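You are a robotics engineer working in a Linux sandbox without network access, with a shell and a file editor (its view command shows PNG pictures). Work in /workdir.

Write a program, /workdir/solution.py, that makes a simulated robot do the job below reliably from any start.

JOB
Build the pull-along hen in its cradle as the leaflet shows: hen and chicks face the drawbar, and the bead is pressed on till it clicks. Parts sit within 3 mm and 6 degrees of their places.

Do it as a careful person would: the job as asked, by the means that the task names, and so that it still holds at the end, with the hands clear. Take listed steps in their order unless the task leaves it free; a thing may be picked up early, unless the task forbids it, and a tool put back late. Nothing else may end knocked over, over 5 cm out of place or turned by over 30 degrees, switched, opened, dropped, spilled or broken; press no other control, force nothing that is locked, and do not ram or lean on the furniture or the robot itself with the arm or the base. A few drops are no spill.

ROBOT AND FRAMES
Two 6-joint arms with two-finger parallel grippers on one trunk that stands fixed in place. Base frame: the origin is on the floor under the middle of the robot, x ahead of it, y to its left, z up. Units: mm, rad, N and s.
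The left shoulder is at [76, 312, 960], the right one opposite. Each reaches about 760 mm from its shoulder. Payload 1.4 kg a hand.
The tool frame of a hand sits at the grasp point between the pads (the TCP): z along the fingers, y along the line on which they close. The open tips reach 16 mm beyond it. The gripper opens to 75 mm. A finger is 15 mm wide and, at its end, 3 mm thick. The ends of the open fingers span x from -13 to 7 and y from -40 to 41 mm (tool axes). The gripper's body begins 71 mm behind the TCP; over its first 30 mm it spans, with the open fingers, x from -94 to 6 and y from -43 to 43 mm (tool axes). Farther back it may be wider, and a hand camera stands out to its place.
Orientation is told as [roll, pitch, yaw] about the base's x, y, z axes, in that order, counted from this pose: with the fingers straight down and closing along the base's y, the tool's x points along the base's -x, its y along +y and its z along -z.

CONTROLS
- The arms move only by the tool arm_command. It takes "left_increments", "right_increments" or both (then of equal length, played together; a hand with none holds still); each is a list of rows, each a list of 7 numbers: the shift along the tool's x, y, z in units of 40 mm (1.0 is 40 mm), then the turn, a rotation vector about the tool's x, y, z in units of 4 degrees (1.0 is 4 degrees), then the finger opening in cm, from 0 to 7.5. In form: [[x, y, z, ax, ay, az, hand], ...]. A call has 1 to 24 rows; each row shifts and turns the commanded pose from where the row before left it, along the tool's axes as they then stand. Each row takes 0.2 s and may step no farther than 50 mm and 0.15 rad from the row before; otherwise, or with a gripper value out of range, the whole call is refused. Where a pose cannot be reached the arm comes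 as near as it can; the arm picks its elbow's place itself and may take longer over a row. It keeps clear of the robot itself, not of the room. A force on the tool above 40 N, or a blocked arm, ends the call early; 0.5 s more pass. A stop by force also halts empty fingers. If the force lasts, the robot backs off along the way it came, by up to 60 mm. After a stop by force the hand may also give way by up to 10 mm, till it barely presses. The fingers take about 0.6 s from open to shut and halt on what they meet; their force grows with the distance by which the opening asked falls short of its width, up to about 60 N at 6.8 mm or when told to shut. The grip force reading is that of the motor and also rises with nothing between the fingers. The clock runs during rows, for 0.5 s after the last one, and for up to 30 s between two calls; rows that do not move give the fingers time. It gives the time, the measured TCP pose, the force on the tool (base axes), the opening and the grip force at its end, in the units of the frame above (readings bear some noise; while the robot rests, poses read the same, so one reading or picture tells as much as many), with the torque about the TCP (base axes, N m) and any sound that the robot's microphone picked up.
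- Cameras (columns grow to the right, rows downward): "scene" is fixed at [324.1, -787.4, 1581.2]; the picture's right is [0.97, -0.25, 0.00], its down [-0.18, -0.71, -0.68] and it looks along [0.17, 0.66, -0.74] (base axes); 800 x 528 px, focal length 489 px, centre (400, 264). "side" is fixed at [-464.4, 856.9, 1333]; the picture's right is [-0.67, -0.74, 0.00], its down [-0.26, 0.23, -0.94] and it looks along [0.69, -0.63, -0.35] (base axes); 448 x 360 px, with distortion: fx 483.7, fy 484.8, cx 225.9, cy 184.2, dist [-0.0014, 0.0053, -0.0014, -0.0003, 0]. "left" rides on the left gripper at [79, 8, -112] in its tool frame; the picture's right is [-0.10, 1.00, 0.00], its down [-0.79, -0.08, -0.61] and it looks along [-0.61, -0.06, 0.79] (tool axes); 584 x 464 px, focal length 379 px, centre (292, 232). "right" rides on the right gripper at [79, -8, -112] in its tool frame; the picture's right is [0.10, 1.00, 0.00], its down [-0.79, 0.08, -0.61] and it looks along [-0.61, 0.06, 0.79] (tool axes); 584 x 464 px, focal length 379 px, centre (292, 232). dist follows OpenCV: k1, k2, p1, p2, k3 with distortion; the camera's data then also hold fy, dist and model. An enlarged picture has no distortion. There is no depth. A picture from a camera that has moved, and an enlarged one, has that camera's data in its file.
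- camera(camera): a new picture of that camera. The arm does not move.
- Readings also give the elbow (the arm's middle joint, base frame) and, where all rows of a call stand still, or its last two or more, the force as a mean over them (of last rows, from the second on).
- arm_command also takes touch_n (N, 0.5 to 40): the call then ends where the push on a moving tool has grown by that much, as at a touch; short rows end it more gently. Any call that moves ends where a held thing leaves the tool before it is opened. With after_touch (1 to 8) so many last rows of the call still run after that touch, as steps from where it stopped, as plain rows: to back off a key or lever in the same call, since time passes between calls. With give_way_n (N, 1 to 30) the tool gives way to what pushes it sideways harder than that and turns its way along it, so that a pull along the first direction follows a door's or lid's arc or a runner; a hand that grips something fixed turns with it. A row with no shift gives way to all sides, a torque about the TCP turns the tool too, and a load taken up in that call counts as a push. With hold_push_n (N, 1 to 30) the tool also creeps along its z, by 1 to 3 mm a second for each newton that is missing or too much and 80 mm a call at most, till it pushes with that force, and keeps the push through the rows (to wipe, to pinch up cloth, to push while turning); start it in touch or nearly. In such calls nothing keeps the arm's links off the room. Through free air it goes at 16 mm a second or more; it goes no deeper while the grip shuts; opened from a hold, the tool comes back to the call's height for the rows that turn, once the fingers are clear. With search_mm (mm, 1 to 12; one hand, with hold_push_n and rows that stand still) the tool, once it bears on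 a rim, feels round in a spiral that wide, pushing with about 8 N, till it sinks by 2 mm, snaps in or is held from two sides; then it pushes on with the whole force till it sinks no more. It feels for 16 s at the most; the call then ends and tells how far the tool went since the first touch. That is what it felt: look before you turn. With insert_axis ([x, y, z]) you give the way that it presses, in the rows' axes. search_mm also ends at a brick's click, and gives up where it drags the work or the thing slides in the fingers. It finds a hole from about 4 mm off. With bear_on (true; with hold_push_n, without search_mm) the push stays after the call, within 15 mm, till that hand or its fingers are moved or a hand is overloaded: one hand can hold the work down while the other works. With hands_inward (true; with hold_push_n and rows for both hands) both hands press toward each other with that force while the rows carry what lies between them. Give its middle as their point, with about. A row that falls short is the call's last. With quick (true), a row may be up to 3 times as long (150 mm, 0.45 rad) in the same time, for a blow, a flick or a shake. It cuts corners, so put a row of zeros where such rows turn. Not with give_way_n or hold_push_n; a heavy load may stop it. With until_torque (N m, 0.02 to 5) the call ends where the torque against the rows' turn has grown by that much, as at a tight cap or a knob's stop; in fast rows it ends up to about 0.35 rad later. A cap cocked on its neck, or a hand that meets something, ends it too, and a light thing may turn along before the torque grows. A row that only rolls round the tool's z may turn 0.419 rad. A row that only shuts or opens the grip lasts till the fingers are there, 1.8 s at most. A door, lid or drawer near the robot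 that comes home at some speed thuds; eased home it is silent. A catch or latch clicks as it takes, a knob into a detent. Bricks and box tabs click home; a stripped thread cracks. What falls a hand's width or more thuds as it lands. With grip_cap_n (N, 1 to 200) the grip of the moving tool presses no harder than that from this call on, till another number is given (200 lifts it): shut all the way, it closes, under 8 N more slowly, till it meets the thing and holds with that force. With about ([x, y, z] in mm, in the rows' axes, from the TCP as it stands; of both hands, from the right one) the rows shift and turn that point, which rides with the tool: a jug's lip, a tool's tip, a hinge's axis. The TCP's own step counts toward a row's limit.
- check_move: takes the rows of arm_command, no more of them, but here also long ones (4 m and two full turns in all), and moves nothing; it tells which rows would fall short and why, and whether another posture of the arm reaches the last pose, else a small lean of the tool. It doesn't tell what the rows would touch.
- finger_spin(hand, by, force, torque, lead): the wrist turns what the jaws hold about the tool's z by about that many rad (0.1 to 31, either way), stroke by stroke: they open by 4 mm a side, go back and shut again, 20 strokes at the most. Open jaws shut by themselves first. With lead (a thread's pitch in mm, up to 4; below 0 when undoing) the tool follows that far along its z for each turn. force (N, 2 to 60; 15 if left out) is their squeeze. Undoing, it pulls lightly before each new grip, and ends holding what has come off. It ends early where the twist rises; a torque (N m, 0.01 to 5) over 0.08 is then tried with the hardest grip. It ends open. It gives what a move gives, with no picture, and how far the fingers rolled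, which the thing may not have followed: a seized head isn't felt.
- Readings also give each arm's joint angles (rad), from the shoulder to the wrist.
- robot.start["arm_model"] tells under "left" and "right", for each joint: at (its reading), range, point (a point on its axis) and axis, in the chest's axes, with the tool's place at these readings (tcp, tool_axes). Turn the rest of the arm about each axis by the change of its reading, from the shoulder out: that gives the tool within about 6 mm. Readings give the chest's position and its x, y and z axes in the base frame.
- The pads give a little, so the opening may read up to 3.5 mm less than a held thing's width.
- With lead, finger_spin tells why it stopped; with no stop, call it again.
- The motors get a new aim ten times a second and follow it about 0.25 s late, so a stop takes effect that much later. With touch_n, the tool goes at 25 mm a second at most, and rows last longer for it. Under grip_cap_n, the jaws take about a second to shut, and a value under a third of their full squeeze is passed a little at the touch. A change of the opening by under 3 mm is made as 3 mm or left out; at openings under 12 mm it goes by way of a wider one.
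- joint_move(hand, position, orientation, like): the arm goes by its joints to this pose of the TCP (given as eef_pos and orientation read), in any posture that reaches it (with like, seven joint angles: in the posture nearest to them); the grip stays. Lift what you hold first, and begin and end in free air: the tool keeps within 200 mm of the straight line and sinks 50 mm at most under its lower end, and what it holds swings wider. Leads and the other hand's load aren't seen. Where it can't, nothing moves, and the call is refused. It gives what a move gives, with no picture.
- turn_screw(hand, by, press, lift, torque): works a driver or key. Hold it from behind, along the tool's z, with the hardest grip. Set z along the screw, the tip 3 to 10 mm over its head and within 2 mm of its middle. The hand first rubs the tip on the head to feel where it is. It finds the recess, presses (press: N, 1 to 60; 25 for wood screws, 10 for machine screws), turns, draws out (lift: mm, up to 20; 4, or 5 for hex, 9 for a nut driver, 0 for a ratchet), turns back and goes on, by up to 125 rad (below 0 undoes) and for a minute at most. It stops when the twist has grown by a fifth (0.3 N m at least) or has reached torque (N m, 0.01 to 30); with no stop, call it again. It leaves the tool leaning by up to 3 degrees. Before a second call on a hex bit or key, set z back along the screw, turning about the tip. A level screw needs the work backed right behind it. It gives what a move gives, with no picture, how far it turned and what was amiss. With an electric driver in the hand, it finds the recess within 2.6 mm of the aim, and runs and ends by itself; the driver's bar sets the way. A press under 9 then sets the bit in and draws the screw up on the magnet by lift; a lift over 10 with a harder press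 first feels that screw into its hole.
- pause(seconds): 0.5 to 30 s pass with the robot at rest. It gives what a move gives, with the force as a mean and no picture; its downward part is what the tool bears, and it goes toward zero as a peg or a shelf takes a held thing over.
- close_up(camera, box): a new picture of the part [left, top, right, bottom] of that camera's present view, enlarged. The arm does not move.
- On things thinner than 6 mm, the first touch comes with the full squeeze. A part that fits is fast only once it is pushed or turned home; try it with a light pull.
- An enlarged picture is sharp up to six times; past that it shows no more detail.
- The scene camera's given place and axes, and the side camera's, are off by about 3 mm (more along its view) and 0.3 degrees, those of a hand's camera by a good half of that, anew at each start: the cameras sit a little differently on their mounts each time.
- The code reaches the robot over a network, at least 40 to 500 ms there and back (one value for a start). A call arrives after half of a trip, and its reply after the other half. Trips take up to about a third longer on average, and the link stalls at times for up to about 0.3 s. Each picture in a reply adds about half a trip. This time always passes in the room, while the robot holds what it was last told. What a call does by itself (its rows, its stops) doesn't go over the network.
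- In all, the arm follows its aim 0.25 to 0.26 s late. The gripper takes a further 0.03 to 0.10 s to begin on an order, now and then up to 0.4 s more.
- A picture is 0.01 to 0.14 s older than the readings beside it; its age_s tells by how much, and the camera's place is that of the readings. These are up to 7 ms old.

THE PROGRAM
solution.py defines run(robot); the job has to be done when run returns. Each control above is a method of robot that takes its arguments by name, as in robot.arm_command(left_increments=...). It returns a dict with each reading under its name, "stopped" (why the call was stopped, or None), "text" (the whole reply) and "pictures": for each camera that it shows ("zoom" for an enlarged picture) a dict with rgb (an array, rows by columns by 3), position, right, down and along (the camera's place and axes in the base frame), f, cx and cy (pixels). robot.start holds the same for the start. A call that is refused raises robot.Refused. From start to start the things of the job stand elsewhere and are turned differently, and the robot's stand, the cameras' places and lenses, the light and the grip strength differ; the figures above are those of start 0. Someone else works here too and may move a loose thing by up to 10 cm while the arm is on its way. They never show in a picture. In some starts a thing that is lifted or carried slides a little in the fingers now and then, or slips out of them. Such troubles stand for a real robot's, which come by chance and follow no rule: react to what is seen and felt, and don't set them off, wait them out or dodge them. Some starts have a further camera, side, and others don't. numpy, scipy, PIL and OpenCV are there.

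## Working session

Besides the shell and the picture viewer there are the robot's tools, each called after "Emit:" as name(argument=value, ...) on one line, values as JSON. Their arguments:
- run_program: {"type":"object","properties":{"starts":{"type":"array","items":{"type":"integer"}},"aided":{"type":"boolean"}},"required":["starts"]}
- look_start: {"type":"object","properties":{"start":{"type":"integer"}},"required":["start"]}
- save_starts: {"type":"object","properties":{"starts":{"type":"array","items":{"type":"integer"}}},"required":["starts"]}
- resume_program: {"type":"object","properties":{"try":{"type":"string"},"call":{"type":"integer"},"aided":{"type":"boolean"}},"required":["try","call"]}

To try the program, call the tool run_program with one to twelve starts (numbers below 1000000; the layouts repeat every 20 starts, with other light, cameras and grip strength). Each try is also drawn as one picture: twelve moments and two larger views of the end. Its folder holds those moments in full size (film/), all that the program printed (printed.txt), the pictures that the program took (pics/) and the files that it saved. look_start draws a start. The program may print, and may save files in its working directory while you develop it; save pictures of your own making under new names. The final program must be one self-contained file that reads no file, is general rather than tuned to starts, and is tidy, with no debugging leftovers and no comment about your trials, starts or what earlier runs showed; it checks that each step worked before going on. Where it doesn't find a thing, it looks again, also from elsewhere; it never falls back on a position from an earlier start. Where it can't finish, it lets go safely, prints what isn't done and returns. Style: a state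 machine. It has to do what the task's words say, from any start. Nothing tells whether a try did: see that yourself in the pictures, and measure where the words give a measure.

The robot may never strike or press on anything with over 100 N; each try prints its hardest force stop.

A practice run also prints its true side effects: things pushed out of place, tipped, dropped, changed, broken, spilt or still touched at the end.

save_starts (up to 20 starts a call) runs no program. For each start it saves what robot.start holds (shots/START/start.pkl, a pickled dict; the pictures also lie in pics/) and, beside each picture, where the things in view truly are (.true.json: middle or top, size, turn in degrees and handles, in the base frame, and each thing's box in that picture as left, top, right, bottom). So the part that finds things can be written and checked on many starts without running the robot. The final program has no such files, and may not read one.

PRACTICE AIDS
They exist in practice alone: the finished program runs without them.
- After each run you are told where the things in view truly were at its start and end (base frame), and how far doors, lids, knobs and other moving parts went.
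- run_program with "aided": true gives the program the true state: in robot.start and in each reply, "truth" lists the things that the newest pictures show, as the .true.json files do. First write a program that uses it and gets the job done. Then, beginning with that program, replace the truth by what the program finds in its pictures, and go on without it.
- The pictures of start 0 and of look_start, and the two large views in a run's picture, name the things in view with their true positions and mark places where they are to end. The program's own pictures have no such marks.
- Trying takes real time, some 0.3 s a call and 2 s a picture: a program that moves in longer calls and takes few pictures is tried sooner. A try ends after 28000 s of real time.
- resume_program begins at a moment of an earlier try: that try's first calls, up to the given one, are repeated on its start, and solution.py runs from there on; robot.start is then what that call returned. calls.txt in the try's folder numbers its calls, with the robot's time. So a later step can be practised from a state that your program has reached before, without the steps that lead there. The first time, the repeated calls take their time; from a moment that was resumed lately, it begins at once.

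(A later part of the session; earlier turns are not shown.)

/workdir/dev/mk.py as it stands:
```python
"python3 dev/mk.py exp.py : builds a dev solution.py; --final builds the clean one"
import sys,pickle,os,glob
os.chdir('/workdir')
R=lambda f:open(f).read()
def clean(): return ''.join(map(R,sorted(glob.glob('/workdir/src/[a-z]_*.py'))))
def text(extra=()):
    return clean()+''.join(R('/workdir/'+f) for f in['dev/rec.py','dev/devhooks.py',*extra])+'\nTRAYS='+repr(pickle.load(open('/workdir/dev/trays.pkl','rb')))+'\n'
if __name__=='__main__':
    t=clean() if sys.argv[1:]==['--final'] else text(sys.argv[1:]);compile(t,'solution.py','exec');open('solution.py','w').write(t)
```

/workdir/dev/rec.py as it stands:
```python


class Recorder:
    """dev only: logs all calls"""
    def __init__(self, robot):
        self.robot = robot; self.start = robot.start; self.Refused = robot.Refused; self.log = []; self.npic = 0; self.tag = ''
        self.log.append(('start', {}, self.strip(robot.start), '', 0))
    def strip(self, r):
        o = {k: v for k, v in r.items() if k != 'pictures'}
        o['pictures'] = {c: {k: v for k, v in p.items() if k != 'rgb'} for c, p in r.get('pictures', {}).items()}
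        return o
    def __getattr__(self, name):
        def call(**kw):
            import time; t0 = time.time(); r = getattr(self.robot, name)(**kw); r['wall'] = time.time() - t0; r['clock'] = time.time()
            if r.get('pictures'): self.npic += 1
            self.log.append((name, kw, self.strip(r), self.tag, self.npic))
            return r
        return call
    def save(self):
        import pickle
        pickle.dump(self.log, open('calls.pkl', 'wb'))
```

```bash
cd /workdir; sed -n 2836,2894p solution.py; sed -n 2926,2960p solution.py; sed -n 3110,3345p solution.py
```

```text
            poll.add(glimpse_of(cell, shot, thing))
        for spot in poll.likeliest(2 * (thing.kind in PINCHES and near is not None), point):
            thing.put(None, frame(spot - thing.shape.middle), STILL)
            thing.found = True
            try:
                finding = study(cell, thing)
            finally:
                thing.found = False
            if finding and finding.sureness > (best.sureness if best else LIKELY):
                best = finding
            if best and best.sureness > CERTAIN:
                break
        if best and best.sureness > CERTAIN:
            break
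    if best:
        thing.put(None, best.pose, SHIFTED)
    thing.found = best is not None
    return thing.found


# ---------------------------------------------------------------- fitting a part

GRIP_FORCE, PAD_GIVE = 45.0, 1.7
ENTRY, HOME, GENTLE = 4.6, 1.6, 3.0
ON_GRIP = np.array([1.3, 0.7, 1.3])
IN_HAND, SEATED = spread([0.6, 0.3, 0.6], [0.6, 1.5, 0.6]), spread(0.4, 1.0)
ASIDES = 0.9 * np.array([(0, 0), (0, 0), (1, 0), (-1, 0), (0, 1), (0, -1)])
FORCES = (1.5, 3, 5, 8, 12, 17, 22, 27, 32)
SIDEWAYS_FORCE = 12.0


class Fitting:
    """The part in a hand on its way into a seat. Its progress is told in mm short of home."""

    def __init__(self, cell, part, move):
        self.cell, self.part, self.arm, self.seat = cell, part, move.arm, move.seat
        likeness = nearest_likeness(part.kind, move.pose)
        part.put(self.arm, part.local @ inv(likeness), IN_HAND)
        final, out = move.pose @ inv(likeness), self.seat.local_out
        self.stop, self.lean = final[:3, 3] @ out, final[:3, :3]
        self.hover = self.seat.depth + HOVER
        self.front = out * (part.shape.points @ out).min()
        self.planned_hold, self.force = part.local, 0.0
        self.tries, self.guesses, self.lead = 0, 0, np.zeros(2)
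        self.across = np.eye(3)[self.seat.local_out == 0]
        self.observed, self.seen = False, None
        self.backed, self.rest = not self.seat.hold, cell.chassis.local
        self.arm.heard = ""

    def aim(self, short):
        """The tool's pose with the part so far short of home."""
        aside = (ASIDES[self.guesses] + self.lead) @ self.across
        return self.seat.pose @ frame(short * self.seat.local_out + aside, self.lean) @ inv(self.part.local)

    @property
    def tip(self):
        """The end of the part that goes in first, in the tool's frame."""
        return place(self.part.local, self.front)

        return self.force >= SIDEWAYS_FORCE and self.short > 2 * HOME and self.part.kind not in ("pin", "bead")

    def watch(self):
        """Looks at the part and its seat; also with the fixed cameras after a miss, or while a hand's cannot."""
        names, blind = [self.arm.side, self.arm.other.side], not self.cell.cameras[self.arm.side].covers(self.mouth)
        if self.tries or blind or not self.observed or self.arm.other.pressing:
            names += onlookers(self.cell, self.mouth, [self.part])
        self.part.loosen(IN_HAND / 2)
        if blind:
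            self.cell.look(names[:1], [self.part])
        marks = [thing for thing in self.cell.riding_on(self.seat.host)
                 if thing.kind in FEATHERS and self.part.kind in FEATHERS]
        self.seen = self.cell.look(names, [*stack(self.seat.host), *marks, self.part], self.mouth)[-1]
        if self.seen is False and not self.arrived:
            raise Missing(self.part)

    def settle(self, short, within):
        """Brings the part so far short of home, and within so many mm of its line."""
        self.arm.settle(self.aim(short), within + 2 * np.abs(self.seat.local_out), self.tip, self.seat.pose[:3, :3])

    def advance(self, step, force):
        """Pushes the part on, and tells how far it went."""
        before, self.force = self.short, force
        self.arm.press(self.aim(max(before - step, self.stop - 0.8)), -force * self.seat.out, self.tip, pace=2.5)
        self.seat.host.jostle()
        return before - self.short

    def withdraw(self):
        self.arm.escape = self.seat.way_from(self.part.pose) + 2 * self.seat.out
        self.arm.get_clear()

    def note_miss(self):
        """Aims against the way the part went astray or, if the pictures show none, a little to one side."""
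        astray = self.across @ place(inv(self.seat.pose), self.part.pose[:3, 3]) - ASIDES[self.guesses]
        self.tries += 1
            raise Setback(f"there is no way to bring the {seat.name}")
        return State.REACH

    def count_handling(self):
        self.handlings[self.seat] += 1
        self.setbacks[self.seat] += self.handlings[self.seat] > MOST_HANDLINGS

    def grasp_pose(self, back=0.0):
        return self.part.pose @ self.move.grip @ frame(-back * Z)

    def sight(self):
        """Looks at the part that is about to be taken. One that a search has just vouched for may show badly."""
        arm, nodes = self.move.arm, stack(self.part)
        seen = self.cell.look([arm.side] + [arm.other.side] * bool(self.part.holder), nodes)
        if seen[-1] is False and nodes[seen.index(False)] is not self.vouched:
            raise Missing(nodes[seen.index(False)])

    def reach(self):
        """Brings the open hand before the part, wherever that is."""
        cell, part, arm = self.cell, self.part, self.move.arm
        if part.holder:
            travel(cell, part.holder, self.move.meeting)
        self.attempt = arm, self.grasp_pose()
        set_opening(cell, arm, self.move.width + TAKING_PLAY)
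        travel(cell, arm, self.grasp_pose(BACK_OFF), short=45)
        expected = part.pose
        self.sight()
        if apart(expected, part.pose)[0] > 12 and not part.holder:
            return State.CHOOSE
        travel(cell, arm, self.grasp_pose(BACK_OFF))
        side = part.seat and -part.seat.hold
        if side and not hold_down(cell, arm.other, side, [self.grasp_pose(), arm.pose]):
            raise Impasse("there is no room to hold the chassis down")
        return State.GRASP

    def grasp(self):
        """Closes on the part, frees it from its place or the other hand, and sees how it is held."""
        cell, part, arm = self.cell, self.part, self.move.arm
        giver, part.handled = part.holder, True
        self.count_handling()
        for _ in range(3):
            arm.settle(self.grasp_pose(BACK_OFF - 8), (3, 2, 4))
            self.sight()
            if apart(arm.pose, self.grasp_pose(BACK_OFF - 8))[0] < 7:
                break
        arm.escape = -BACK_OFF * self.grasp_pose()[:3, 2]
        arm.go(self.grasp_pose(12), pace=6)
        arm.go(self.grasp_pose(3), pace=5)
        arm.settle(self.grasp_pose(), ON_GRIP)
        arm.shut(GRIP_FORCE)
        self.vouched = None
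        if self.misheld:
            raise Setback(f"the {part.kind} is not held as planned")
        if self.move.drag is not None:
            return State.DRAG
        arm.escape = None if giver else way_out(part.seat, part.pose)
        seat, pose, taken = part.seat, part.pose, arm.pose
        part.jostle()
        part.unseat()
        part.put(arm, inv(self.move.grip), spread(1, 3))
        if seat is self.seat and not seat.hold and seat.entered(pose) and self.setbacks[seat] % 3:
            likeness = nearest_likeness(part.kind, inv(seat.pose) @ pose)
            self.fitting = Fitting(cell, part, Move(arm=arm, seat=seat, pose=likeness))
            self.fitting.watch()
            self.fitting.advance(0.0, FORCES[0])
            return State.PUSH
        if giver:
            giver.escape = -BACK_OFF * giver.pose[:3, 2]
            giver.spread_to(giver.gap + PAD_GIVE + LEAVING_PLAY)
        arm.get_clear()
        arm.other.get_clear()
        shots = [cell.snap(holder.side) for holder in (arm, giver) if holder]
        if seat and arm.gap > 3 and self.jammed(seat, shots[0]):
            arm.go(taken, pace=4, pressing=True)
            arm.escape = -BACK_OFF * taken[:3, 2]
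            seat.receive(part, SHIFTED)
            raise Setback(f"the {part.kind} has jammed in its place")
        if seat:
            cell.measure(shots, seat.host)
        if cell.measure(shots, part) is False:
            raise Missing(part)
        return State.EXAMINE if part.fallen and not (giver or seat) else State.ROUTE

    def examine(self):
        """Sees afresh how the part lies in the hand."""
        part = self.held
        arm, finding = part.holder, study(self.cell, part, [part.pose])
        if finding and finding.sureness > LIKELY:
            part.put(arm, inv(arm.pose) @ finding.pose, spread(1.5, 3))
            self.cell.look([arm.side, arm.other.side], [part], finding.pivot[:3, 3], part.shape.radius + 30)
        return State.ROUTE

    @property
    def misheld(self):
        return abs(self.move.arm.gap + PAD_GIVE - self.move.width) > 2.5

    def jammed(self, seat, shot):
        """Whether a picture shows that a host has come along with the part that was drawn from it."""
        host, base, along, raised = seat.host, seat.host.base, np.abs(seat.local_out), []
        staying = self.cell.fit(shot, host, spread(3 - 3 * along, 1.5 * along) + STILL)
        for way in (8, 16):
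            host.base = base @ frame(way * seat.local_out)
            raised.append(self.cell.fit(shot, host, spread(4 + 4 * along, 4)))
        host.base, coming = base, max(raised, key=lambda fit: fit.support)
        come = (coming.pose @ seat.local - seat.pose)[:3, 3] @ seat.out
        return come > 5 and coming.support > max(PLAIN, staying.support + 0.12)

    def drag(self):
        """Moves a tray a little by the part in the fingers."""
        arm, tray = self.move.arm, self.part.parent
        self.dragged.add(tray)
        start = arm.pose
        for share in np.linspace(0.1, 1, 10):
            arm.go(between(start, self.move.drag @ start, share), pace=5)
        arm.pressing = True
        arm.relax()
        done, at = arm.pose @ inv(start), self.part.pose[:3, 3]
        level = frame(place(done, at) * [1, 1, 0], turn(Z, yaw_of(done))) @ frame(at * [-1, -1, 0])
        tray.put(None, level @ tray.pose, on_table(4, 2))
        arm.spread_to(arm.gap + PAD_GIVE + TAKING_PLAY)
        arm.escape = -BACK_OFF * arm.pose[:3, 2]
        arm.get_clear()
        self.sight()
        return State.CHOOSE

    def slide(self):
        """Pushes a fallen part that cannot be gripped to a better place."""
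        cell, part = self.cell, self.part
        self.count_handling()
        arm, pose, stroke, shift = best_slide(cell, part)
        self.move, self.attempt, planned = Move(arm=arm), (arm, pose), part.pose
        park(cell, arm.other)
        set_opening(cell, arm, PUSHING_GAP)
        travel(cell, arm, shifted(pose, 28 * Z))
        self.sight()
        arm.escape, self.suspect = 30 * Z - 6 * unit(stroke), part
        pose = shifted(pose, (place(part.pose, part.shape.middle) - place(planned, part.shape.middle)) * [1, 1, 0])
        arm.settle(shifted(pose, 8 * Z), (2, 2, 2), fingertip(pose), np.eye(3))
        arm.settle(pose, (2, 2, 1), fingertip(pose), np.eye(3))
        part.put(None, shifted(part.pose, shift), STILL)
        arm.go(shifted(pose, stroke), pace=6)
        arm.get_clear()
        return State.SEARCH

    def route(self):
        """Chooses the next move by how the part lies in the hand."""
        self.held.holder.other.get_clear()
        self.part, self.move = self.best_move([self.held])
        if self.part is None or self.setbacks[self.seat] >= MOST_SETBACKS:
            self.setbacks[self.seat] += 1
            return State.PUT_DOWN
        return State.APPROACH if self.move.grip is None else State.REACH

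    def approach(self):
        """Brings the part before its seat, with the other hand's camera watching."""
        cell, arm = self.cell, self.move.arm
        fitting = self.fitting = Fitting(cell, self.part, self.move)
        self.attempt = arm, fitting.aim(fitting.stop)
        travel(cell, arm, fitting.aim(fitting.hover), short=20)
        own = unit(cell.cameras[arm.side].pose[:3, 3] - fitting.mouth)
        fitting.observed = post_observer(cell, arm.other, fitting.mouth, [self.part, fitting.seat.host],
                                         [own, fitting.seat.out + 0.5 * own],
                                         work=[fitting.aim(fitting.hover), fitting.aim(fitting.stop)])
        fitting.watch()
        if fitting.slid:
            return State.ROUTE
        travel(cell, arm, fitting.aim(fitting.hover))
        return State.LINE_UP

    def line_up(self):
        """Corrects the hand until the pictures agree that the part is before the seat."""
        fitting = self.fitting
        arm, seat = fitting.arm, fitting.seat
        for _ in range(3):
            aim = fitting.aim(fitting.hover)
            fitting.settle(fitting.hover, 1.5)
            fitting.watch()
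            if fitting.slid:
                return State.ROUTE
            if strides(aim, fitting.aim(fitting.hover)) < 2.5:
                break
        if not fitting.backed and hold_down(self.cell, arm.other, seat.hold, [arm.pose, fitting.aim(fitting.stop)]):
            fitting.backed = True
            fitting.watch()
        return State.ENTER

    def enter(self):
        """Puts the part in by the first few mm, or draws it back to try a little to one side.

        A seat that leans away at the first touch is followed once.
        """
        fitting = self.fitting
        arm, seat = fitting.arm, fitting.seat
        arm.escape, start = (ENTRY + HOVER) * seat.out, seat.depth + 2.5
        arm.go(fitting.aim(start), pace=4)
        for _ in range(2):
            fitting.settle(start, 0.65)
            mouth = fitting.mouth
            fitting.advance(fitting.short - seat.depth + ENTRY, 2.0 * abs(seat.hold))
            fitting.watch()
            if seat.entered(self.part.pose):
                return State.PUSH
            if (mouth - fitting.mouth) @ seat.out < 2 or fitting.slid:
                break
            start = fitting.short
        fitting.note_miss()
        arm.get_clear()
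        self.part.loosen(SLID / 4)
        if fitting.tries == 3:
            self.cell.recalibrate()
        if fitting.tries == len(ASIDES):
            raise Setback(f"the {seat.kind} does not go in")
        return State.LINE_UP

    def push(self):
        """Pushes no harder than it takes to bring the part home."""
        fitting, wary = self.fitting, self.setbacks[self.seat] < MOST_SETBACKS / 2
        most = GENTLE if not fitting.backed else FORCES[-1] if fitting.seat.local_out[2] else SIDEWAYS_FORCE
        for force in (force for force in FORCES if force <= most):
            while not fitting.arrived and fitting.advance(4.0, force) > 1.2:
                pass
            if fitting.arrived:
                fitting.watch()
                if fitting.arrived or fitting.slid:
                    break
            elif fitting.stuck and wary:
                fitting.withdraw()
                raise Setback(f"the {self.part.kind} does not slide home")
        return State.CONFIRM if fitting.groping and wary else State.RELEASE

    def confirm(self):
        """Has the other hand's camera see the hidden wing on its pegs before it is let go."""
        fitting, part = self.fitting, self.part
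        arm, seat = fitting.arm, fitting.seat
        arm.other.get_clear()
        if post_observer(self.cell, arm.other, fitting.mouth, [part, seat.host], [seat.out], work=[arm.pose]):
```

```bash
cd /workdir; rm -rf runs/074_start17[2-7]/pics; dev/b full; wc -l solution.py
```

```text
3779 solution.py
```

Emit:
run_program(starts=[21,25,33,66,112,152,155,158,171], aided=true)

```text
start 21: the program ran to its end; ended at 1807 s after 4074 calls; force stops 0; side effects: none; picture: runs/076_start21/film.png
truly, at the start (base frame, mm): red wheel middle [579.0, 276.0, 773.0], turned -85.0 degrees; walnut linchpin middle [502.0, 295.0, 763.0], turned -85.0 degrees; red wheel middle [586.0, 182.0, 773.0], turned -85.0 degrees; walnut linchpin middle [506.0, 247.0, 763.0], turned -85.0 degrees; red wheel middle [649.0, 281.0, 773.0], turned -85.0 degrees; walnut linchpin middle [510.0, 199.0, 763.0], turned -85.0 degrees; red wheel middle [656.0, 188.0, 773.0], turned -85.0 degrees; walnut linchpin middle [514.0, 151.0, 763.0], turned -85.0 degrees; walnut drawbar middle [379.0, 311.0, 745.0], turned -60.0 degrees; wooden hen middle [657.0, -399.0, 816.0], turned -88.0 degrees; walnut wing middle [507.0, -401.0, 764.0], turned -88.0 degrees; walnut wing middle [510.0, -477.0, 764.0], turned -88.0 degrees; red comb middle [505.0, -335.0, 768.0], turned -88.0 degrees; teal tail feather middle [579.0, -327.0, 786.0], turned -88.0 degrees; orange tail feather middle [582.0, -400.0, 784.0], turned -88.0 degrees; blue tail feather middle [584.0, -474.0, 776.0], turned -88.0 degrees
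truly, at the end (base frame, mm): red wheel middle [507.0, -207.0, 785.0], turned -91.0 degrees; walnut linchpin middle [490.0, 8.0, 791.0], turned -90.0 degrees; red wheel middle [590.0, -208.0, 785.0], turned -91.0 degrees; walnut linchpin middle [613.0, 8.0, 791.0], turned -76.0 degrees; red wheel middle [510.0, 9.0, 785.0], turned -91.0 degrees; walnut linchpin middle [486.0, -207.0, 791.0], turned -135.0 degrees; red wheel middle [592.0, 8.0, 785.0], turned -91.0 degrees; walnut linchpin middle [610.0, -209.0, 792.0], turned -158.0 degrees; walnut drawbar middle [379.0, 311.0, 745.0], turned -60.0 degrees; wooden hen middle [657.0, -399.0, 816.0], turned -88.0 degrees; walnut wing middle [507.0, -401.0, 764.0], turned -88.0 degrees; walnut wing middle [510.0, -477.0, 764.0], turned -88.0 degrees; red comb middle [505.0, -335.0, 768.0], turned -88.0 degrees; teal tail feather middle [579.0, -327.0, 786.0], turned -88.0 degrees; orange tail feather middle [582.0, -400.0, 784.0], turned -88.0 degrees; blue tail feather middle [584.0, -474.0, 776.0], turned -88.0 degrees

start 25: the program ran to its end; ended at 2493 s after 3726 calls; force stops 0; side effects: none; picture: runs/076_start25/film.png
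truly, at the start (base frame, mm): red wheel middle [612.0, 277.0, 773.0], turned -116.0 degrees; walnut linchpin middle [555.0, 332.0, 763.0], turned -116.0 degrees; red wheel middle [571.0, 192.0, 773.0], turned -116.0 degrees; walnut linchpin middle [534.0, 288.0, 763.0], turned -116.0 degrees; red wheel middle [675.0, 246.0, 773.0], turned -116.0 degrees; walnut linchpin middle [513.0, 245.0, 763.0], turned -116.0 degrees; red wheel middle [634.0, 161.0, 773.0], turned -116.0 degrees; walnut linchpin middle [493.0, 202.0, 763.0], turned -116.0 degrees; walnut drawbar middle [410.0, 244.0, 745.0], turned -79.0 degrees; wooden hen middle [658.0, -411.0, 816.0], turned -83.0 degrees; walnut wing middle [509.0, -425.0, 764.0], turned -83.0 degrees; walnut wing middle [517.0, -500.0, 764.0], turned -83.0 degrees; red comb middle [501.0, -359.0, 768.0], turned -83.0 degrees; teal tail feather middle [575.0, -345.0, 786.0], turned -83.0 degrees; orange tail feather middle [583.0, -418.0, 784.0], turned -83.0 degrees; blue tail feather middle [592.0, -491.0, 776.0], turned -83.0 degrees
truly, at the end (base frame, mm): red wheel middle [508.0, -207.0, 785.0], turned -90.0 degrees; walnut linchpin middle [613.0, 9.0, 790.0], turned -113.0 degrees; red wheel middle [592.0, 8.0, 785.0], turned -90.0 degrees; walnut linchpin middle [488.0, -207.0, 790.0], turned -126.0 degrees; red wheel middle [509.0, 8.0, 785.0], turned -90.0 degrees; walnut linchpin middle [489.0, 9.0, 790.0], turned -54.0 degrees; red wheel middle [592.0, -208.0, 785.0], turned -90.0 degrees; walnut linchpin middle [612.0, -208.0, 791.0], turned -157.0 degrees; walnut drawbar middle [550.0, 75.0, 802.0], turned -90.0 degrees; wooden hen middle [551.0, -26.0, 850.0], turned -90.0 degrees; walnut wing middle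 [458.0, 83.0, 745.0], turned -61.0 degrees; walnut wing middle [517.0, -500.0, 764.0], turned -83.0 degrees; red comb middle [501.0, -359.0, 768.0], turned -83.0 degrees; teal tail feather middle [575.0, -345.0, 786.0], turned -83.0 degrees; orange tail feather middle [583.0, -418.0, 784.0], turned -83.0 degrees; blue tail feather middle [592.0, -491.0, 776.0], turned -83.0 degrees

start 33: the program ran to its end; ended at 2364 s after 5074 calls; force stops 0; side effects: none; picture: runs/076_start33/film.png
truly, at the start (base frame, mm): red wheel middle [600.0, 257.0, 773.0], turned -83.0 degrees; walnut linchpin middle [522.0, 273.0, 763.0], turned -83.0 degrees; red wheel middle [611.0, 164.0, 773.0], turned -83.0 degrees; walnut linchpin middle [528.0, 225.0, 763.0], turned -83.0 degrees; red wheel middle [669.0, 266.0, 773.0], turned -83.0 degrees; walnut linchpin middle [534.0, 177.0, 763.0], turned -83.0 degrees; red wheel middle [681.0, 173.0, 773.0], turned -83.0 degrees; walnut linchpin middle [540.0, 130.0, 763.0], turned -83.0 degrees; walnut drawbar middle [418.0, 251.0, 745.0], turned -98.0 degrees; wooden hen middle [635.0, -426.0, 816.0], turned -78.0 degrees; walnut wing middle [488.0, -454.0, 764.0], turned -78.0 degrees; walnut wing middle [504.0, -529.0, 764.0], turned -78.0 degrees; red comb middle [474.0, -390.0, 768.0], turned -78.0 degrees; teal tail feather middle [546.0, -368.0, 786.0], turned -78.0 degrees; orange tail feather middle [562.0, -440.0, 784.0], turned -78.0 degrees; blue tail feather middle [577.0, -512.0, 776.0], turned -78.0 degrees
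truly, at the end (base frame, mm): red wheel middle [508.0, -207.0, 785.0], turned -91.0 degrees; walnut linchpin middle [613.0, 8.0, 790.0], turned -77.0 degrees; red wheel middle [590.0, -208.0, 785.0], turned -91.0 degrees; walnut linchpin middle [489.0, 8.0, 790.0], turned -77.0 degrees; red wheel middle [592.0, 8.0, 785.0], turned -91.0 degrees; walnut linchpin middle [487.0, -207.0, 791.0], turned -131.0 degrees; red wheel middle [510.0, 8.0, 785.0], turned -91.0 degrees; walnut linchpin middle [611.0, -208.0, 791.0], turned -127.0 degrees; walnut drawbar middle [551.0, 75.0, 802.0], turned -91.0 degrees; wooden hen middle [550.0, -27.0, 850.0], turned -90.0 degrees; walnut wing middle [566.0, -31.0, 843.0], turned -90.0 degrees; walnut wing middle [535.0, -31.0, 843.0], turned -91.0 degrees; red comb middle [551.0, 6.0, 924.0], turned -89.0 degrees; teal tail feather middle [551.0, -45.0, 898.0], turned -90.0 degrees; orange tail feather middle [550.0, -69.0, 896.0], turned -90.0 degrees; blue tail feather middle [550.0, -93.0, 888.0], turned -90.0 degrees

start 66: the program ran to its end; ended at 2131 s after 4235 calls; force stops 0; side effects: none; picture: runs/076_start66/film.png
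truly, at the start (base frame, mm): red wheel middle [561.0, 314.0, 773.0], turned -72.0 degrees; walnut linchpin middle [482.0, 315.0, 763.0], turned -72.0 degrees; red wheel middle [590.0, 225.0, 773.0], turned -72.0 degrees; walnut linchpin middle [497.0, 270.0, 763.0], turned -72.0 degrees; red wheel middle [628.0, 335.0, 773.0], turned -72.0 degrees; walnut linchpin middle [511.0, 224.0, 763.0], turned -72.0 degrees; red wheel middle [656.0, 246.0, 773.0], turned -72.0 degrees; walnut linchpin middle [526.0, 178.0, 763.0], turned -72.0 degrees; walnut drawbar middle [374.0, 319.0, 745.0], turned -94.0 degrees; wooden hen middle [712.0, -474.0, 816.0], turned -89.0 degrees; walnut wing middle [562.0, -474.0, 764.0], turned -89.0 degrees; walnut wing middle [564.0, -550.0, 764.0], turned -89.0 degrees; red comb middle [561.0, -408.0, 768.0], turned -89.0 degrees; teal tail feather middle [636.0, -401.0, 786.0], turned -89.0 degrees; orange tail feather middle [637.0, -474.0, 784.0], turned -89.0 degrees; blue tail feather middle [639.0, -548.0, 776.0], turned -89.0 degrees
truly, at the end (base frame, mm): red wheel middle [508.0, -208.0, 785.0], turned -90.0 degrees; walnut linchpin middle [487.0, 8.0, 791.0], turned -77.0 degrees; red wheel middle [591.0, -208.0, 785.0], turned -90.0 degrees; walnut linchpin middle [611.0, 8.0, 790.0], turned -67.0 degrees; red wheel middle [590.0, 8.0, 785.0], turned -90.0 degrees; walnut linchpin middle [487.0, -208.0, 790.0], turned -134.0 degrees; red wheel middle [508.0, 8.0, 785.0], turned -90.0 degrees; walnut linchpin middle [611.0, -208.0, 791.0], turned -113.0 degrees; walnut drawbar middle [549.0, 74.0, 802.0], turned -90.0 degrees; wooden hen middle [550.0, -27.0, 850.0], turned -90.0 degrees; walnut wing middle [565.0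, -31.0, 843.0], turned -90.0 degrees; walnut wing middle [533.0, -31.0, 843.0], turned -90.0 degrees; red comb middle [550.0, 6.0, 924.0], turned -91.0 degrees; teal tail feather middle [549.0, -46.0, 898.0], turned -90.0 degrees; orange tail feather middle [549.0, -69.0, 896.0], turned -90.0 degrees; blue tail feather middle [549.0, -93.0, 888.0], turned -90.0 degrees

start 112: the program ran to its end; ended at 850 s after 1639 calls; force stops 0; side effects: none; picture: runs/076_start112/film.png
truly, at the start (base frame, mm): red wheel middle [648.0, 319.0, 773.0], turned -104.0 degrees; walnut linchpin middle [581.0, 361.0, 763.0], turned -104.0 degrees; red wheel middle [626.0, 228.0, 773.0], turned -104.0 degrees; walnut linchpin middle [570.0, 314.0, 763.0], turned -104.0 degrees; red wheel middle [716.0, 302.0, 773.0], turned -104.0 degrees; walnut linchpin middle [558.0, 268.0, 763.0], turned -104.0 degrees; red wheel middle [694.0, 211.0, 773.0], turned -104.0 degrees; walnut linchpin middle [547.0, 221.0, 763.0], turned -104.0 degrees; walnut drawbar middle [469.0, 339.0, 745.0], turned -99.0 degrees; wooden hen middle [614.0, -511.0, 816.0], turned -115.0 degrees; walnut wing middle [479.0, -445.0, 764.0], turned -115.0 degrees; walnut wing middle [447.0, -513.0, 764.0], turned -115.0 degrees; red comb middle [507.0, -385.0, 768.0], turned -115.0 degrees; teal tail feather middle [577.0, -411.0, 786.0], turned -115.0 degrees; orange tail feather middle [546.0, -478.0, 784.0], turned -115.0 degrees; blue tail feather middle [515.0, -544.0, 776.0], turned -115.0 degrees
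truly, at the end (base frame, mm): red wheel middle [648.0, 319.0, 773.0], turned -104.0 degrees; walnut linchpin middle [581.0, 361.0, 763.0], turned -104.0 degrees; red wheel middle [626.0, 228.0, 773.0], turned -104.0 degrees; walnut linchpin middle [570.0, 314.0, 763.0], turned -104.0 degrees; red wheel middle [716.0, 302.0, 773.0], turned -104.0 degrees; walnut linchpin middle [558.0, 268.0, 763.0], turned -104.0 degrees; red wheel middle [694.0, 211.0, 773.0], turned -104.0 degrees; walnut linchpin middle [547.0, 221.0, 763.0], turned -104.0 degrees; walnut drawbar middle [469.0, 339.0, 745.0], turned -99.0 degrees; wooden hen middle [614.0, -511.0, 816.0], turned -115.0 degrees; walnut wing middle [479.0, -445.0, 764.0], turned -115.0 degrees; walnut wing middle [447.0, -513.0, 764.0], turned -115.0 degrees; red comb middle [507.0, -385.0, 768.0], turned -115.0 degrees; teal tail feather middle [577.0, -411.0, 786.0], turned -115.0 degrees; orange tail feather middle [546.0, -478.0, 784.0], turned -115.0 degrees; blue tail feather middle [515.0, -544.0, 776.0], turned -115.0 degrees

start 152: the program ran to its end; ended at 2151 s after 3220 calls; force stops 0; side effects: none; picture: runs/076_start152/film.png
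truly, at the start (base frame, mm): red wheel middle [648.0, 319.0, 773.0], turned -104.0 degrees; walnut linchpin middle [581.0, 361.0, 763.0], turned -104.0 degrees; red wheel middle [626.0, 228.0, 773.0], turned -104.0 degrees; walnut linchpin middle [570.0, 314.0, 763.0], turned -104.0 degrees; red wheel middle [716.0, 302.0, 773.0], turned -104.0 degrees; walnut linchpin middle [558.0, 268.0, 763.0], turned -104.0 degrees; red wheel middle [694.0, 211.0, 773.0], turned -104.0 degrees; walnut linchpin middle [547.0, 221.0, 763.0], turned -104.0 degrees; walnut drawbar middle [469.0, 339.0, 745.0], turned -99.0 degrees; wooden hen middle [614.0, -511.0, 816.0], turned -115.0 degrees; walnut wing middle [479.0, -445.0, 764.0], turned -115.0 degrees; walnut wing middle [447.0, -513.0, 764.0], turned -115.0 degrees; red comb middle [507.0, -385.0, 768.0], turned -115.0 degrees; teal tail feather middle [577.0, -411.0, 786.0], turned -115.0 degrees; orange tail feather middle [546.0, -478.0, 784.0], turned -115.0 degrees; blue tail feather middle [515.0, -544.0, 776.0], turned -115.0 degrees
truly, at the end (base frame, mm): red wheel middle [591.0, 8.0, 785.0], turned -90.0 degrees; walnut linchpin middle [612.0, 9.0, 791.0], turned -112.0 degrees; red wheel middle [510.0, -208.0, 785.0], turned -90.0 degrees; walnut linchpin middle [489.0, -208.0, 790.0], turned -114.0 degrees; red wheel middle [508.0, 9.0, 785.0], turned -90.0 degrees; walnut linchpin middle [613.0, -207.0, 790.0], turned -138.0 degrees; red wheel middle [592.0, -208.0, 785.0], turned -90.0 degrees; walnut linchpin middle [489.0, 8.0, 792.0], turned -102.0 degrees; walnut drawbar middle [550.0, 75.0, 802.0], turned -91.0 degrees; wooden hen middle [550.0, -27.0, 850.0], turned -90.0 degrees; walnut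 wing middle [397.0, 4.0, 745.0], turned -33.0 degrees; walnut wing middle [447.0, -513.0, 764.0], turned -115.0 degrees; red comb middle [507.0, -385.0, 768.0], turned -115.0 degrees; teal tail feather middle [577.0, -411.0, 786.0], turned -115.0 degrees; orange tail feather middle [546.0, -478.0, 784.0], turned -115.0 degrees; blue tail feather middle [515.0, -545.0, 776.0], turned -115.0 degrees

start 155: the program ran to its end; ended at 2976 s after 6046 calls; force stops 0; side effects: none; picture: runs/076_start155/film.png
truly, at the start (base frame, mm): red wheel middle [574.0, 273.0, 773.0], turned -102.0 degrees; walnut linchpin middle [505.0, 313.0, 763.0], turned -102.0 degrees; red wheel middle [554.0, 181.0, 773.0], turned -102.0 degrees; walnut linchpin middle [495.0, 266.0, 763.0], turned -102.0 degrees; red wheel middle [642.0, 259.0, 773.0], turned -102.0 degrees; walnut linchpin middle [485.0, 219.0, 763.0], turned -102.0 degrees; red wheel middle [623.0, 167.0, 773.0], turned -102.0 degrees; walnut linchpin middle [475.0, 172.0, 763.0], turned -102.0 degrees; walnut drawbar middle [405.0, 300.0, 745.0], turned -88.0 degrees; wooden hen middle [717.0, -459.0, 816.0], turned -95.0 degrees; walnut wing middle [568.0, -442.0, 764.0], turned -95.0 degrees; walnut wing middle [561.0, -518.0, 764.0], turned -95.0 degrees; red comb middle [574.0, -376.0, 768.0], turned -95.0 degrees; teal tail feather middle [649.0, -377.0, 786.0], turned -95.0 degrees; orange tail feather middle [642.0, -450.0, 784.0], turned -95.0 degrees; blue tail feather middle [635.0, -524.0, 776.0], turned -95.0 degrees
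truly, at the end (base frame, mm): red wheel middle [507.0, 8.0, 785.0], turned -90.0 degrees; walnut linchpin middle [611.0, 8.0, 792.0], turned -97.0 degrees; red wheel middle [508.0, -208.0, 785.0], turned -90.0 degrees; walnut linchpin middle [487.0, 8.0, 790.0], turned -105.0 degrees; red wheel middle [590.0, 8.0, 785.0], turned -90.0 degrees; walnut linchpin middle [488.0, -208.0, 791.0], turned -155.0 degrees; red wheel middle [591.0, -208.0, 785.0], turned -90.0 degrees; walnut linchpin middle [612.0, -207.0, 791.0], turned -157.0 degrees; walnut drawbar middle [549.0, 74.0, 802.0], turned -90.0 degrees; wooden hen middle [549.0, -27.0, 850.0], turned -90.0 degrees; walnut wing middle [564.0, -31.0, 843.0], turned -90.0 degrees; walnut wing middle [533.0, -31.0, 843.0], turned -90.0 degrees; red comb middle [549.0, 6.0, 924.0], turned -90.0 degrees; teal tail feather middle [549.0, -45.0, 898.0], turned -90.0 degrees; orange tail feather middle [549.0, -68.0, 896.0], turned -90.0 degrees; blue tail feather middle [550.0, -93.0, 888.0], turned -90.0 degrees

start 158: the program ran to its end; ended at 2552 s after 6994 calls; force stops 1, the hardest at 40 N; side effects: none; picture: runs/076_start158/film.png
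truly, at the start (base frame, mm): red wheel middle [597.0, 279.0, 773.0], turned -125.0 degrees; walnut linchpin middle [550.0, 343.0, 763.0], turned -125.0 degrees; red wheel middle [542.0, 203.0, 773.0], turned -125.0 degrees; walnut linchpin middle [523.0, 304.0, 763.0], turned -125.0 degrees; red wheel middle [654.0, 239.0, 773.0], turned -125.0 degrees; walnut linchpin middle [495.0, 265.0, 763.0], turned -125.0 degrees; red wheel middle [599.0, 162.0, 773.0], turned -125.0 degrees; walnut linchpin middle [467.0, 226.0, 763.0], turned -125.0 degrees; walnut drawbar middle [360.0, 282.0, 745.0], turned -85.0 degrees; wooden hen middle [659.0, -453.0, 816.0], turned -93.0 degrees; walnut wing middle [509.0, -442.0, 764.0], turned -93.0 degrees; walnut wing middle [505.0, -518.0, 764.0], turned -93.0 degrees; red comb middle [513.0, -376.0, 768.0], turned -93.0 degrees; teal tail feather middle [588.0, -374.0, 786.0], turned -93.0 degrees; orange tail feather middle [584.0, -447.0, 784.0], turned -93.0 degrees; blue tail feather middle [580.0, -521.0, 776.0], turned -93.0 degrees
truly, at the end (base frame, mm): red wheel middle [506.0, 8.0, 785.0], turned -90.0 degrees; walnut linchpin middle [487.0, 8.0, 790.0], turned -136.0 degrees; red wheel middle [508.0, -208.0, 785.0], turned -90.0 degrees; walnut linchpin middle [612.0, 8.0, 790.0], turned -126.0 degrees; red wheel middle [591.0, 8.0, 785.0], turned -90.0 degrees; walnut linchpin middle [487.0, -207.0, 790.0], turned -179.0 degrees; red wheel middle [590.0, -208.0, 785.0], turned -90.0 degrees; walnut linchpin middle [611.0, -208.0, 791.0], turned -178.0 degrees; walnut drawbar middle [549.0, 74.0, 802.0], turned -90.0 degrees; wooden hen middle [550.0, -27.0, 850.0], turned -91.0 degrees; walnut wing middle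 [424.0, -24.0, 745.0], turned 136.0 degrees; walnut wing middle [565.0, -31.0, 843.0], turned -91.0 degrees; red comb middle [513.0, -376.0, 768.0], turned -93.0 degrees; teal tail feather middle [588.0, -374.0, 786.0], turned -93.0 degrees; orange tail feather middle [584.0, -447.0, 784.0], turned -93.0 degrees; blue tail feather middle [580.0, -522.0, 776.0], turned -93.0 degrees

start 171: the program ran to its end; ended at 3053 s after 6061 calls; force stops 0; side effects: none; picture: runs/076_start171/film.png
truly, at the start (base frame, mm): red wheel middle [634.0, 327.0, 773.0], turned -97.0 degrees; walnut linchpin middle [563.0, 361.0, 763.0], turned -97.0 degrees; red wheel middle [623.0, 234.0, 773.0], turned -97.0 degrees; walnut linchpin middle [557.0, 313.0, 763.0], turned -97.0 degrees; red wheel middle [704.0, 318.0, 773.0], turned -97.0 degrees; walnut linchpin middle [551.0, 266.0, 763.0], turned -97.0 degrees; red wheel middle [692.0, 225.0, 773.0], turned -97.0 degrees; walnut linchpin middle [545.0, 218.0, 763.0], turned -97.0 degrees; walnut drawbar middle [474.0, 223.0, 745.0], turned -76.0 degrees; wooden hen middle [612.0, -488.0, 816.0], turned -100.0 degrees; walnut wing middle [465.0, -458.0, 764.0], turned -100.0 degrees; walnut wing middle [451.0, -533.0, 764.0], turned -100.0 degrees; red comb middle [477.0, -393.0, 768.0], turned -100.0 degrees; teal tail feather middle [552.0, -401.0, 786.0], turned -100.0 degrees; orange tail feather middle [539.0, -473.0, 784.0], turned -100.0 degrees; blue tail feather middle [525.0, -546.0, 776.0], turned -100.0 degrees
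truly, at the end (base frame, mm): red wheel middle [506.0, -207.0, 785.0], turned -91.0 degrees; walnut linchpin middle [611.0, -209.0, 790.0], turned -138.0 degrees; red wheel middle [590.0, -208.0, 785.0], turned -91.0 degrees; walnut linchpin middle [490.0, 9.0, 791.0], turned -101.0 degrees; red wheel middle [510.0, 9.0, 785.0], turned -91.0 degrees; walnut linchpin middle [613.0, 7.0, 791.0], turned -90.0 degrees; red wheel middle [592.0, 8.0, 785.0], turned -91.0 degrees; walnut linchpin middle [486.0, -207.0, 791.0], turned -155.0 degrees; walnut drawbar middle [552.0, 74.0, 802.0], turned -91.0 degrees; wooden hen middle [551.0, -27.0, 850.0], turned -92.0 degrees; walnut wing middle [534.0, -31.0, 843.0], turned -94.0 degrees; walnut wing middle [567.0, -32.0, 843.0], turned -92.0 degrees; red comb middle [552.0, 6.0, 924.0], turned -91.0 degrees; teal tail feather middle [550.0, -46.0, 898.0], turned -92.0 degrees; orange tail feather middle [550.0, -69.0, 896.0], turned -92.0 degrees; blue tail feather middle [549.0, -93.0, 888.0], turned -92.0 degrees
```

```bash
cd /workdir; python3 dev/mk.py --final; cmp solution.py /tmp/solution_075.py && echo "final restored"; for s in 21 25 33 66 112 152 155 158 171; do echo "== $s"; awk '/^== /{l=$0} /^[A-Z_]+: |^Not done|^The hen/{print l " :: " $0}' runs/076_start$s/log.txt | sed 's/^== //; s/ cpu [0-9]*//' | cut -c1-130 | head -16; done
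```

```text
final restored
== 21
grasp [front right wheel] call 1590 pic 107 :: GRASP: the wheel has jammed in its place
grasp [rear right linchpin] call 2078 pic 138 :: GRASP: the pin has jammed in its place
grasp [drawbar] call 3197 pic 201 :: GRASP: the right hand has met something
reach [drawbar] call 3235 pic 203 :: REACH: the bar is not where it was
slide [drawbar] call 4071 pic 269 :: SLIDE: the bar lies out of reach
slide [drawbar] call 4071 pic 269 :: SLIDE: the bar lies out of reach
slide [drawbar] call 4071 pic 269 :: SLIDE: the bar lies out of reach
slide [drawbar] call 4071 pic 269 :: SLIDE: the bar lies out of reach
slide [drawbar] call 4071 pic 269 :: SLIDE: the bar lies out of reach
slide [drawbar] call 4071 pic 269 :: SLIDE: the bar lies out of reach
finish [drawbar] call 4071 pic 269 :: Not done: drawbar, bead, hen, right wing, left wing, blue feather, orange feather, teal feat
== 25
search [rear right wheel] call 282 pic 46 :: SEARCH: the bead is nowhere to be seen
grasp [rear right wheel] call 700 pic 113 :: GRASP: the wheel is not where it was
check [rear right linchpin] call 1401 pic 197 :: CHECK: the rear right linchpin does not sit well
grasp [rear left linchpin] call 1481 pic 205 :: GRASP: the pin is not where it was
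grasp [front left linchpin] call 1778 pic 237 :: GRASP: the pin is not where it was
reach [drawbar] call 1941 pic 255 :: REACH: the bar is not where it was
grasp [drawbar] call 1992 pic 262 :: GRASP: the bar is not where it was
grasp [bead] call 2145 pic 283 :: GRASP: the bead is not where it was
approach [bead] call 2288 pic 304 :: APPROACH: the bead is not where it was
approach [bead] call 2329 pic 310 :: APPROACH: the bead is not where it was
reach [right wing] call 2757 pic 366 :: REACH: the right arm cannot reach
grasp [right wing] call 2775 pic 368 :: GRASP: the wing is not where it was
grasp [right wing] call 2842 pic 376 :: GRASP: the wing is not where it was
reach [right wing] call 3290 pic 443 :: REACH: the wing is not where it was
search [right wing] call 3298 pic 444 :: SEARCH: the wing is nowhere to be seen
finish [right wing] call 3723 pic 509 :: Not done: right wing, left wing, blue feather, orange feather, teal feather, comb, first 
== 33
check [front right wheel] call 705 pic 62 :: CHECK: the front right wheel does not sit well
push [rear left linchpin] call 1396 pic 112 :: PUSH: the pin is not where it was
reach [drawbar] call 1806 pic 145 :: REACH: the bar is not where it was
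reach [teal feather] call 3847 pic 306 :: REACH: the right arm cannot reach
finish [] call 5072 pic 409 :: The hen is built.
== 66
check [rear right linchpin] call 1162 pic 139 :: CHECK: the rear right linchpin does not sit well
grasp [right wing] call 2173 pic 248 :: GRASP: the wing is not where it was
check [comb] call 3863 pic 454 :: CHECK: the comb does not sit well
finish [] call 4233 pic 503 :: The hen is built.
== 112
search [rear right wheel] call 446 pic 30 :: SEARCH: the bead is nowhere to be seen
search [rear right wheel] call 1079 pic 79 :: SEARCH: the bead is nowhere to be seen
finish [rear right wheel] call 1636 pic 122 :: Not done: rear right wheel, rear left wheel, front right wheel, front left wheel, r
== 152
line_up [front right wheel] call 686 pic 88 :: LINE_UP: the wheel is not where it was
push [front left linchpin] call 1663 pic 196 :: PUSH: the pin is not where it was
enter [bead] call 1875 pic 221 :: ENTER: the bead is not where it was
release [bead] call 1894 pic 223 :: RELEASE: the bead did not click
approach [right wing] call 2240 pic 265 :: APPROACH: the wing is not where it was
approach [right wing] call 2281 pic 271 :: APPROACH: the wing is not where it was
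approach [right wing] call 2321 pic 277 :: APPROACH: the wing is not where it was
grasp [right wing] call 2786 pic 346 :: GRASP: the wing is not where it was
search [right wing] call 2793 pic 347 :: SEARCH: the wing is nowhere to be seen
finish [right wing] call 3216 pic 411 :: Not done: right wing, left wing, blue feather, orange feather, teal feather, comb, first 
== 155
check [rear left wheel] call 1172 pic 109 :: CHECK: the rear left wheel does not sit well
check [front left wheel] call 1676 pic 152 :: CHECK: the front left wheel does not sit well
check [rear right linchpin] call 2009 pic 173 :: CHECK: the rear right linchpin does not sit well
check [front right linchpin] call 2577 pic 217 :: CHECK: the front right linchpin does not sit well
check [front right linchpin] call 2649 pic 224 :: CHECK: the front right linchpin does not sit well
finish [] call 6044 pic 512 :: The hen is built.
== 158
push [front left linchpin] call 2681 pic 168 :: PUSH: the pin is not where it was
grasp [hen] call 3278 pic 203 :: GRASP: the hen is not where it was
reach [right wing] call 3616 pic 228 :: REACH: the wing is not where it was
reach [right wing] call 3687 pic 233 :: REACH: the wing is not where it was
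reach [right wing] call 3760 pic 238 :: REACH: the wing is not where it was
reach [right wing] call 4067 pic 258 :: REACH: the wing is not where it was
grasp [left wing] call 4607 pic 291 :: GRASP: the wing is not where it was
reach [left wing] call 4647 pic 294 :: REACH: the wing is not where it was
approach [left wing] call 4832 pic 306 :: APPROACH: the wing is not where it was
grasp [left wing] call 4989 pic 316 :: GRASP: the left arm was stopped: stopped in row 1 (left hand): the force on the tool passed
grasp [left wing] call 5032 pic 318 :: GRASP: the wing is not held as planned
reach [left wing] call 5057 pic 319 :: REACH: the wing is not where it was
approach [left wing] call 6085 pic 394 :: APPROACH: the left arm was stopped: stopped in row 15 (left hand): the held thing left t
grasp [left wing] call 6978 pic 460 :: GRASP: the wing is not where it was
finish [left wing] call 6991 pic 461 :: Not done: left wing, blue feather, orange feather, teal feather, comb, first chick, second
== 171
check [front right wheel] call 866 pic 72 :: CHECK: the front right wheel does not sit well
grasp [right wing] call 2604 pic 207 :: GRASP: the wing is not where it was
confirm [right wing] call 2838 pic 226 :: CONFIRM: the wing has missed its pegs
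approach [right wing] call 2868 pic 228 :: APPROACH: the wing is not where it was
confirm [right wing] call 3324 pic 267 :: CONFIRM: the wing has missed its pegs
grasp [left wing] call 3548 pic 285 :: GRASP: the wing is not where it was
check [teal feather] call 5600 pic 444 :: CHECK: the teal feather does not sit well
finish [] call 6059 pic 486 :: The hen is built.
```

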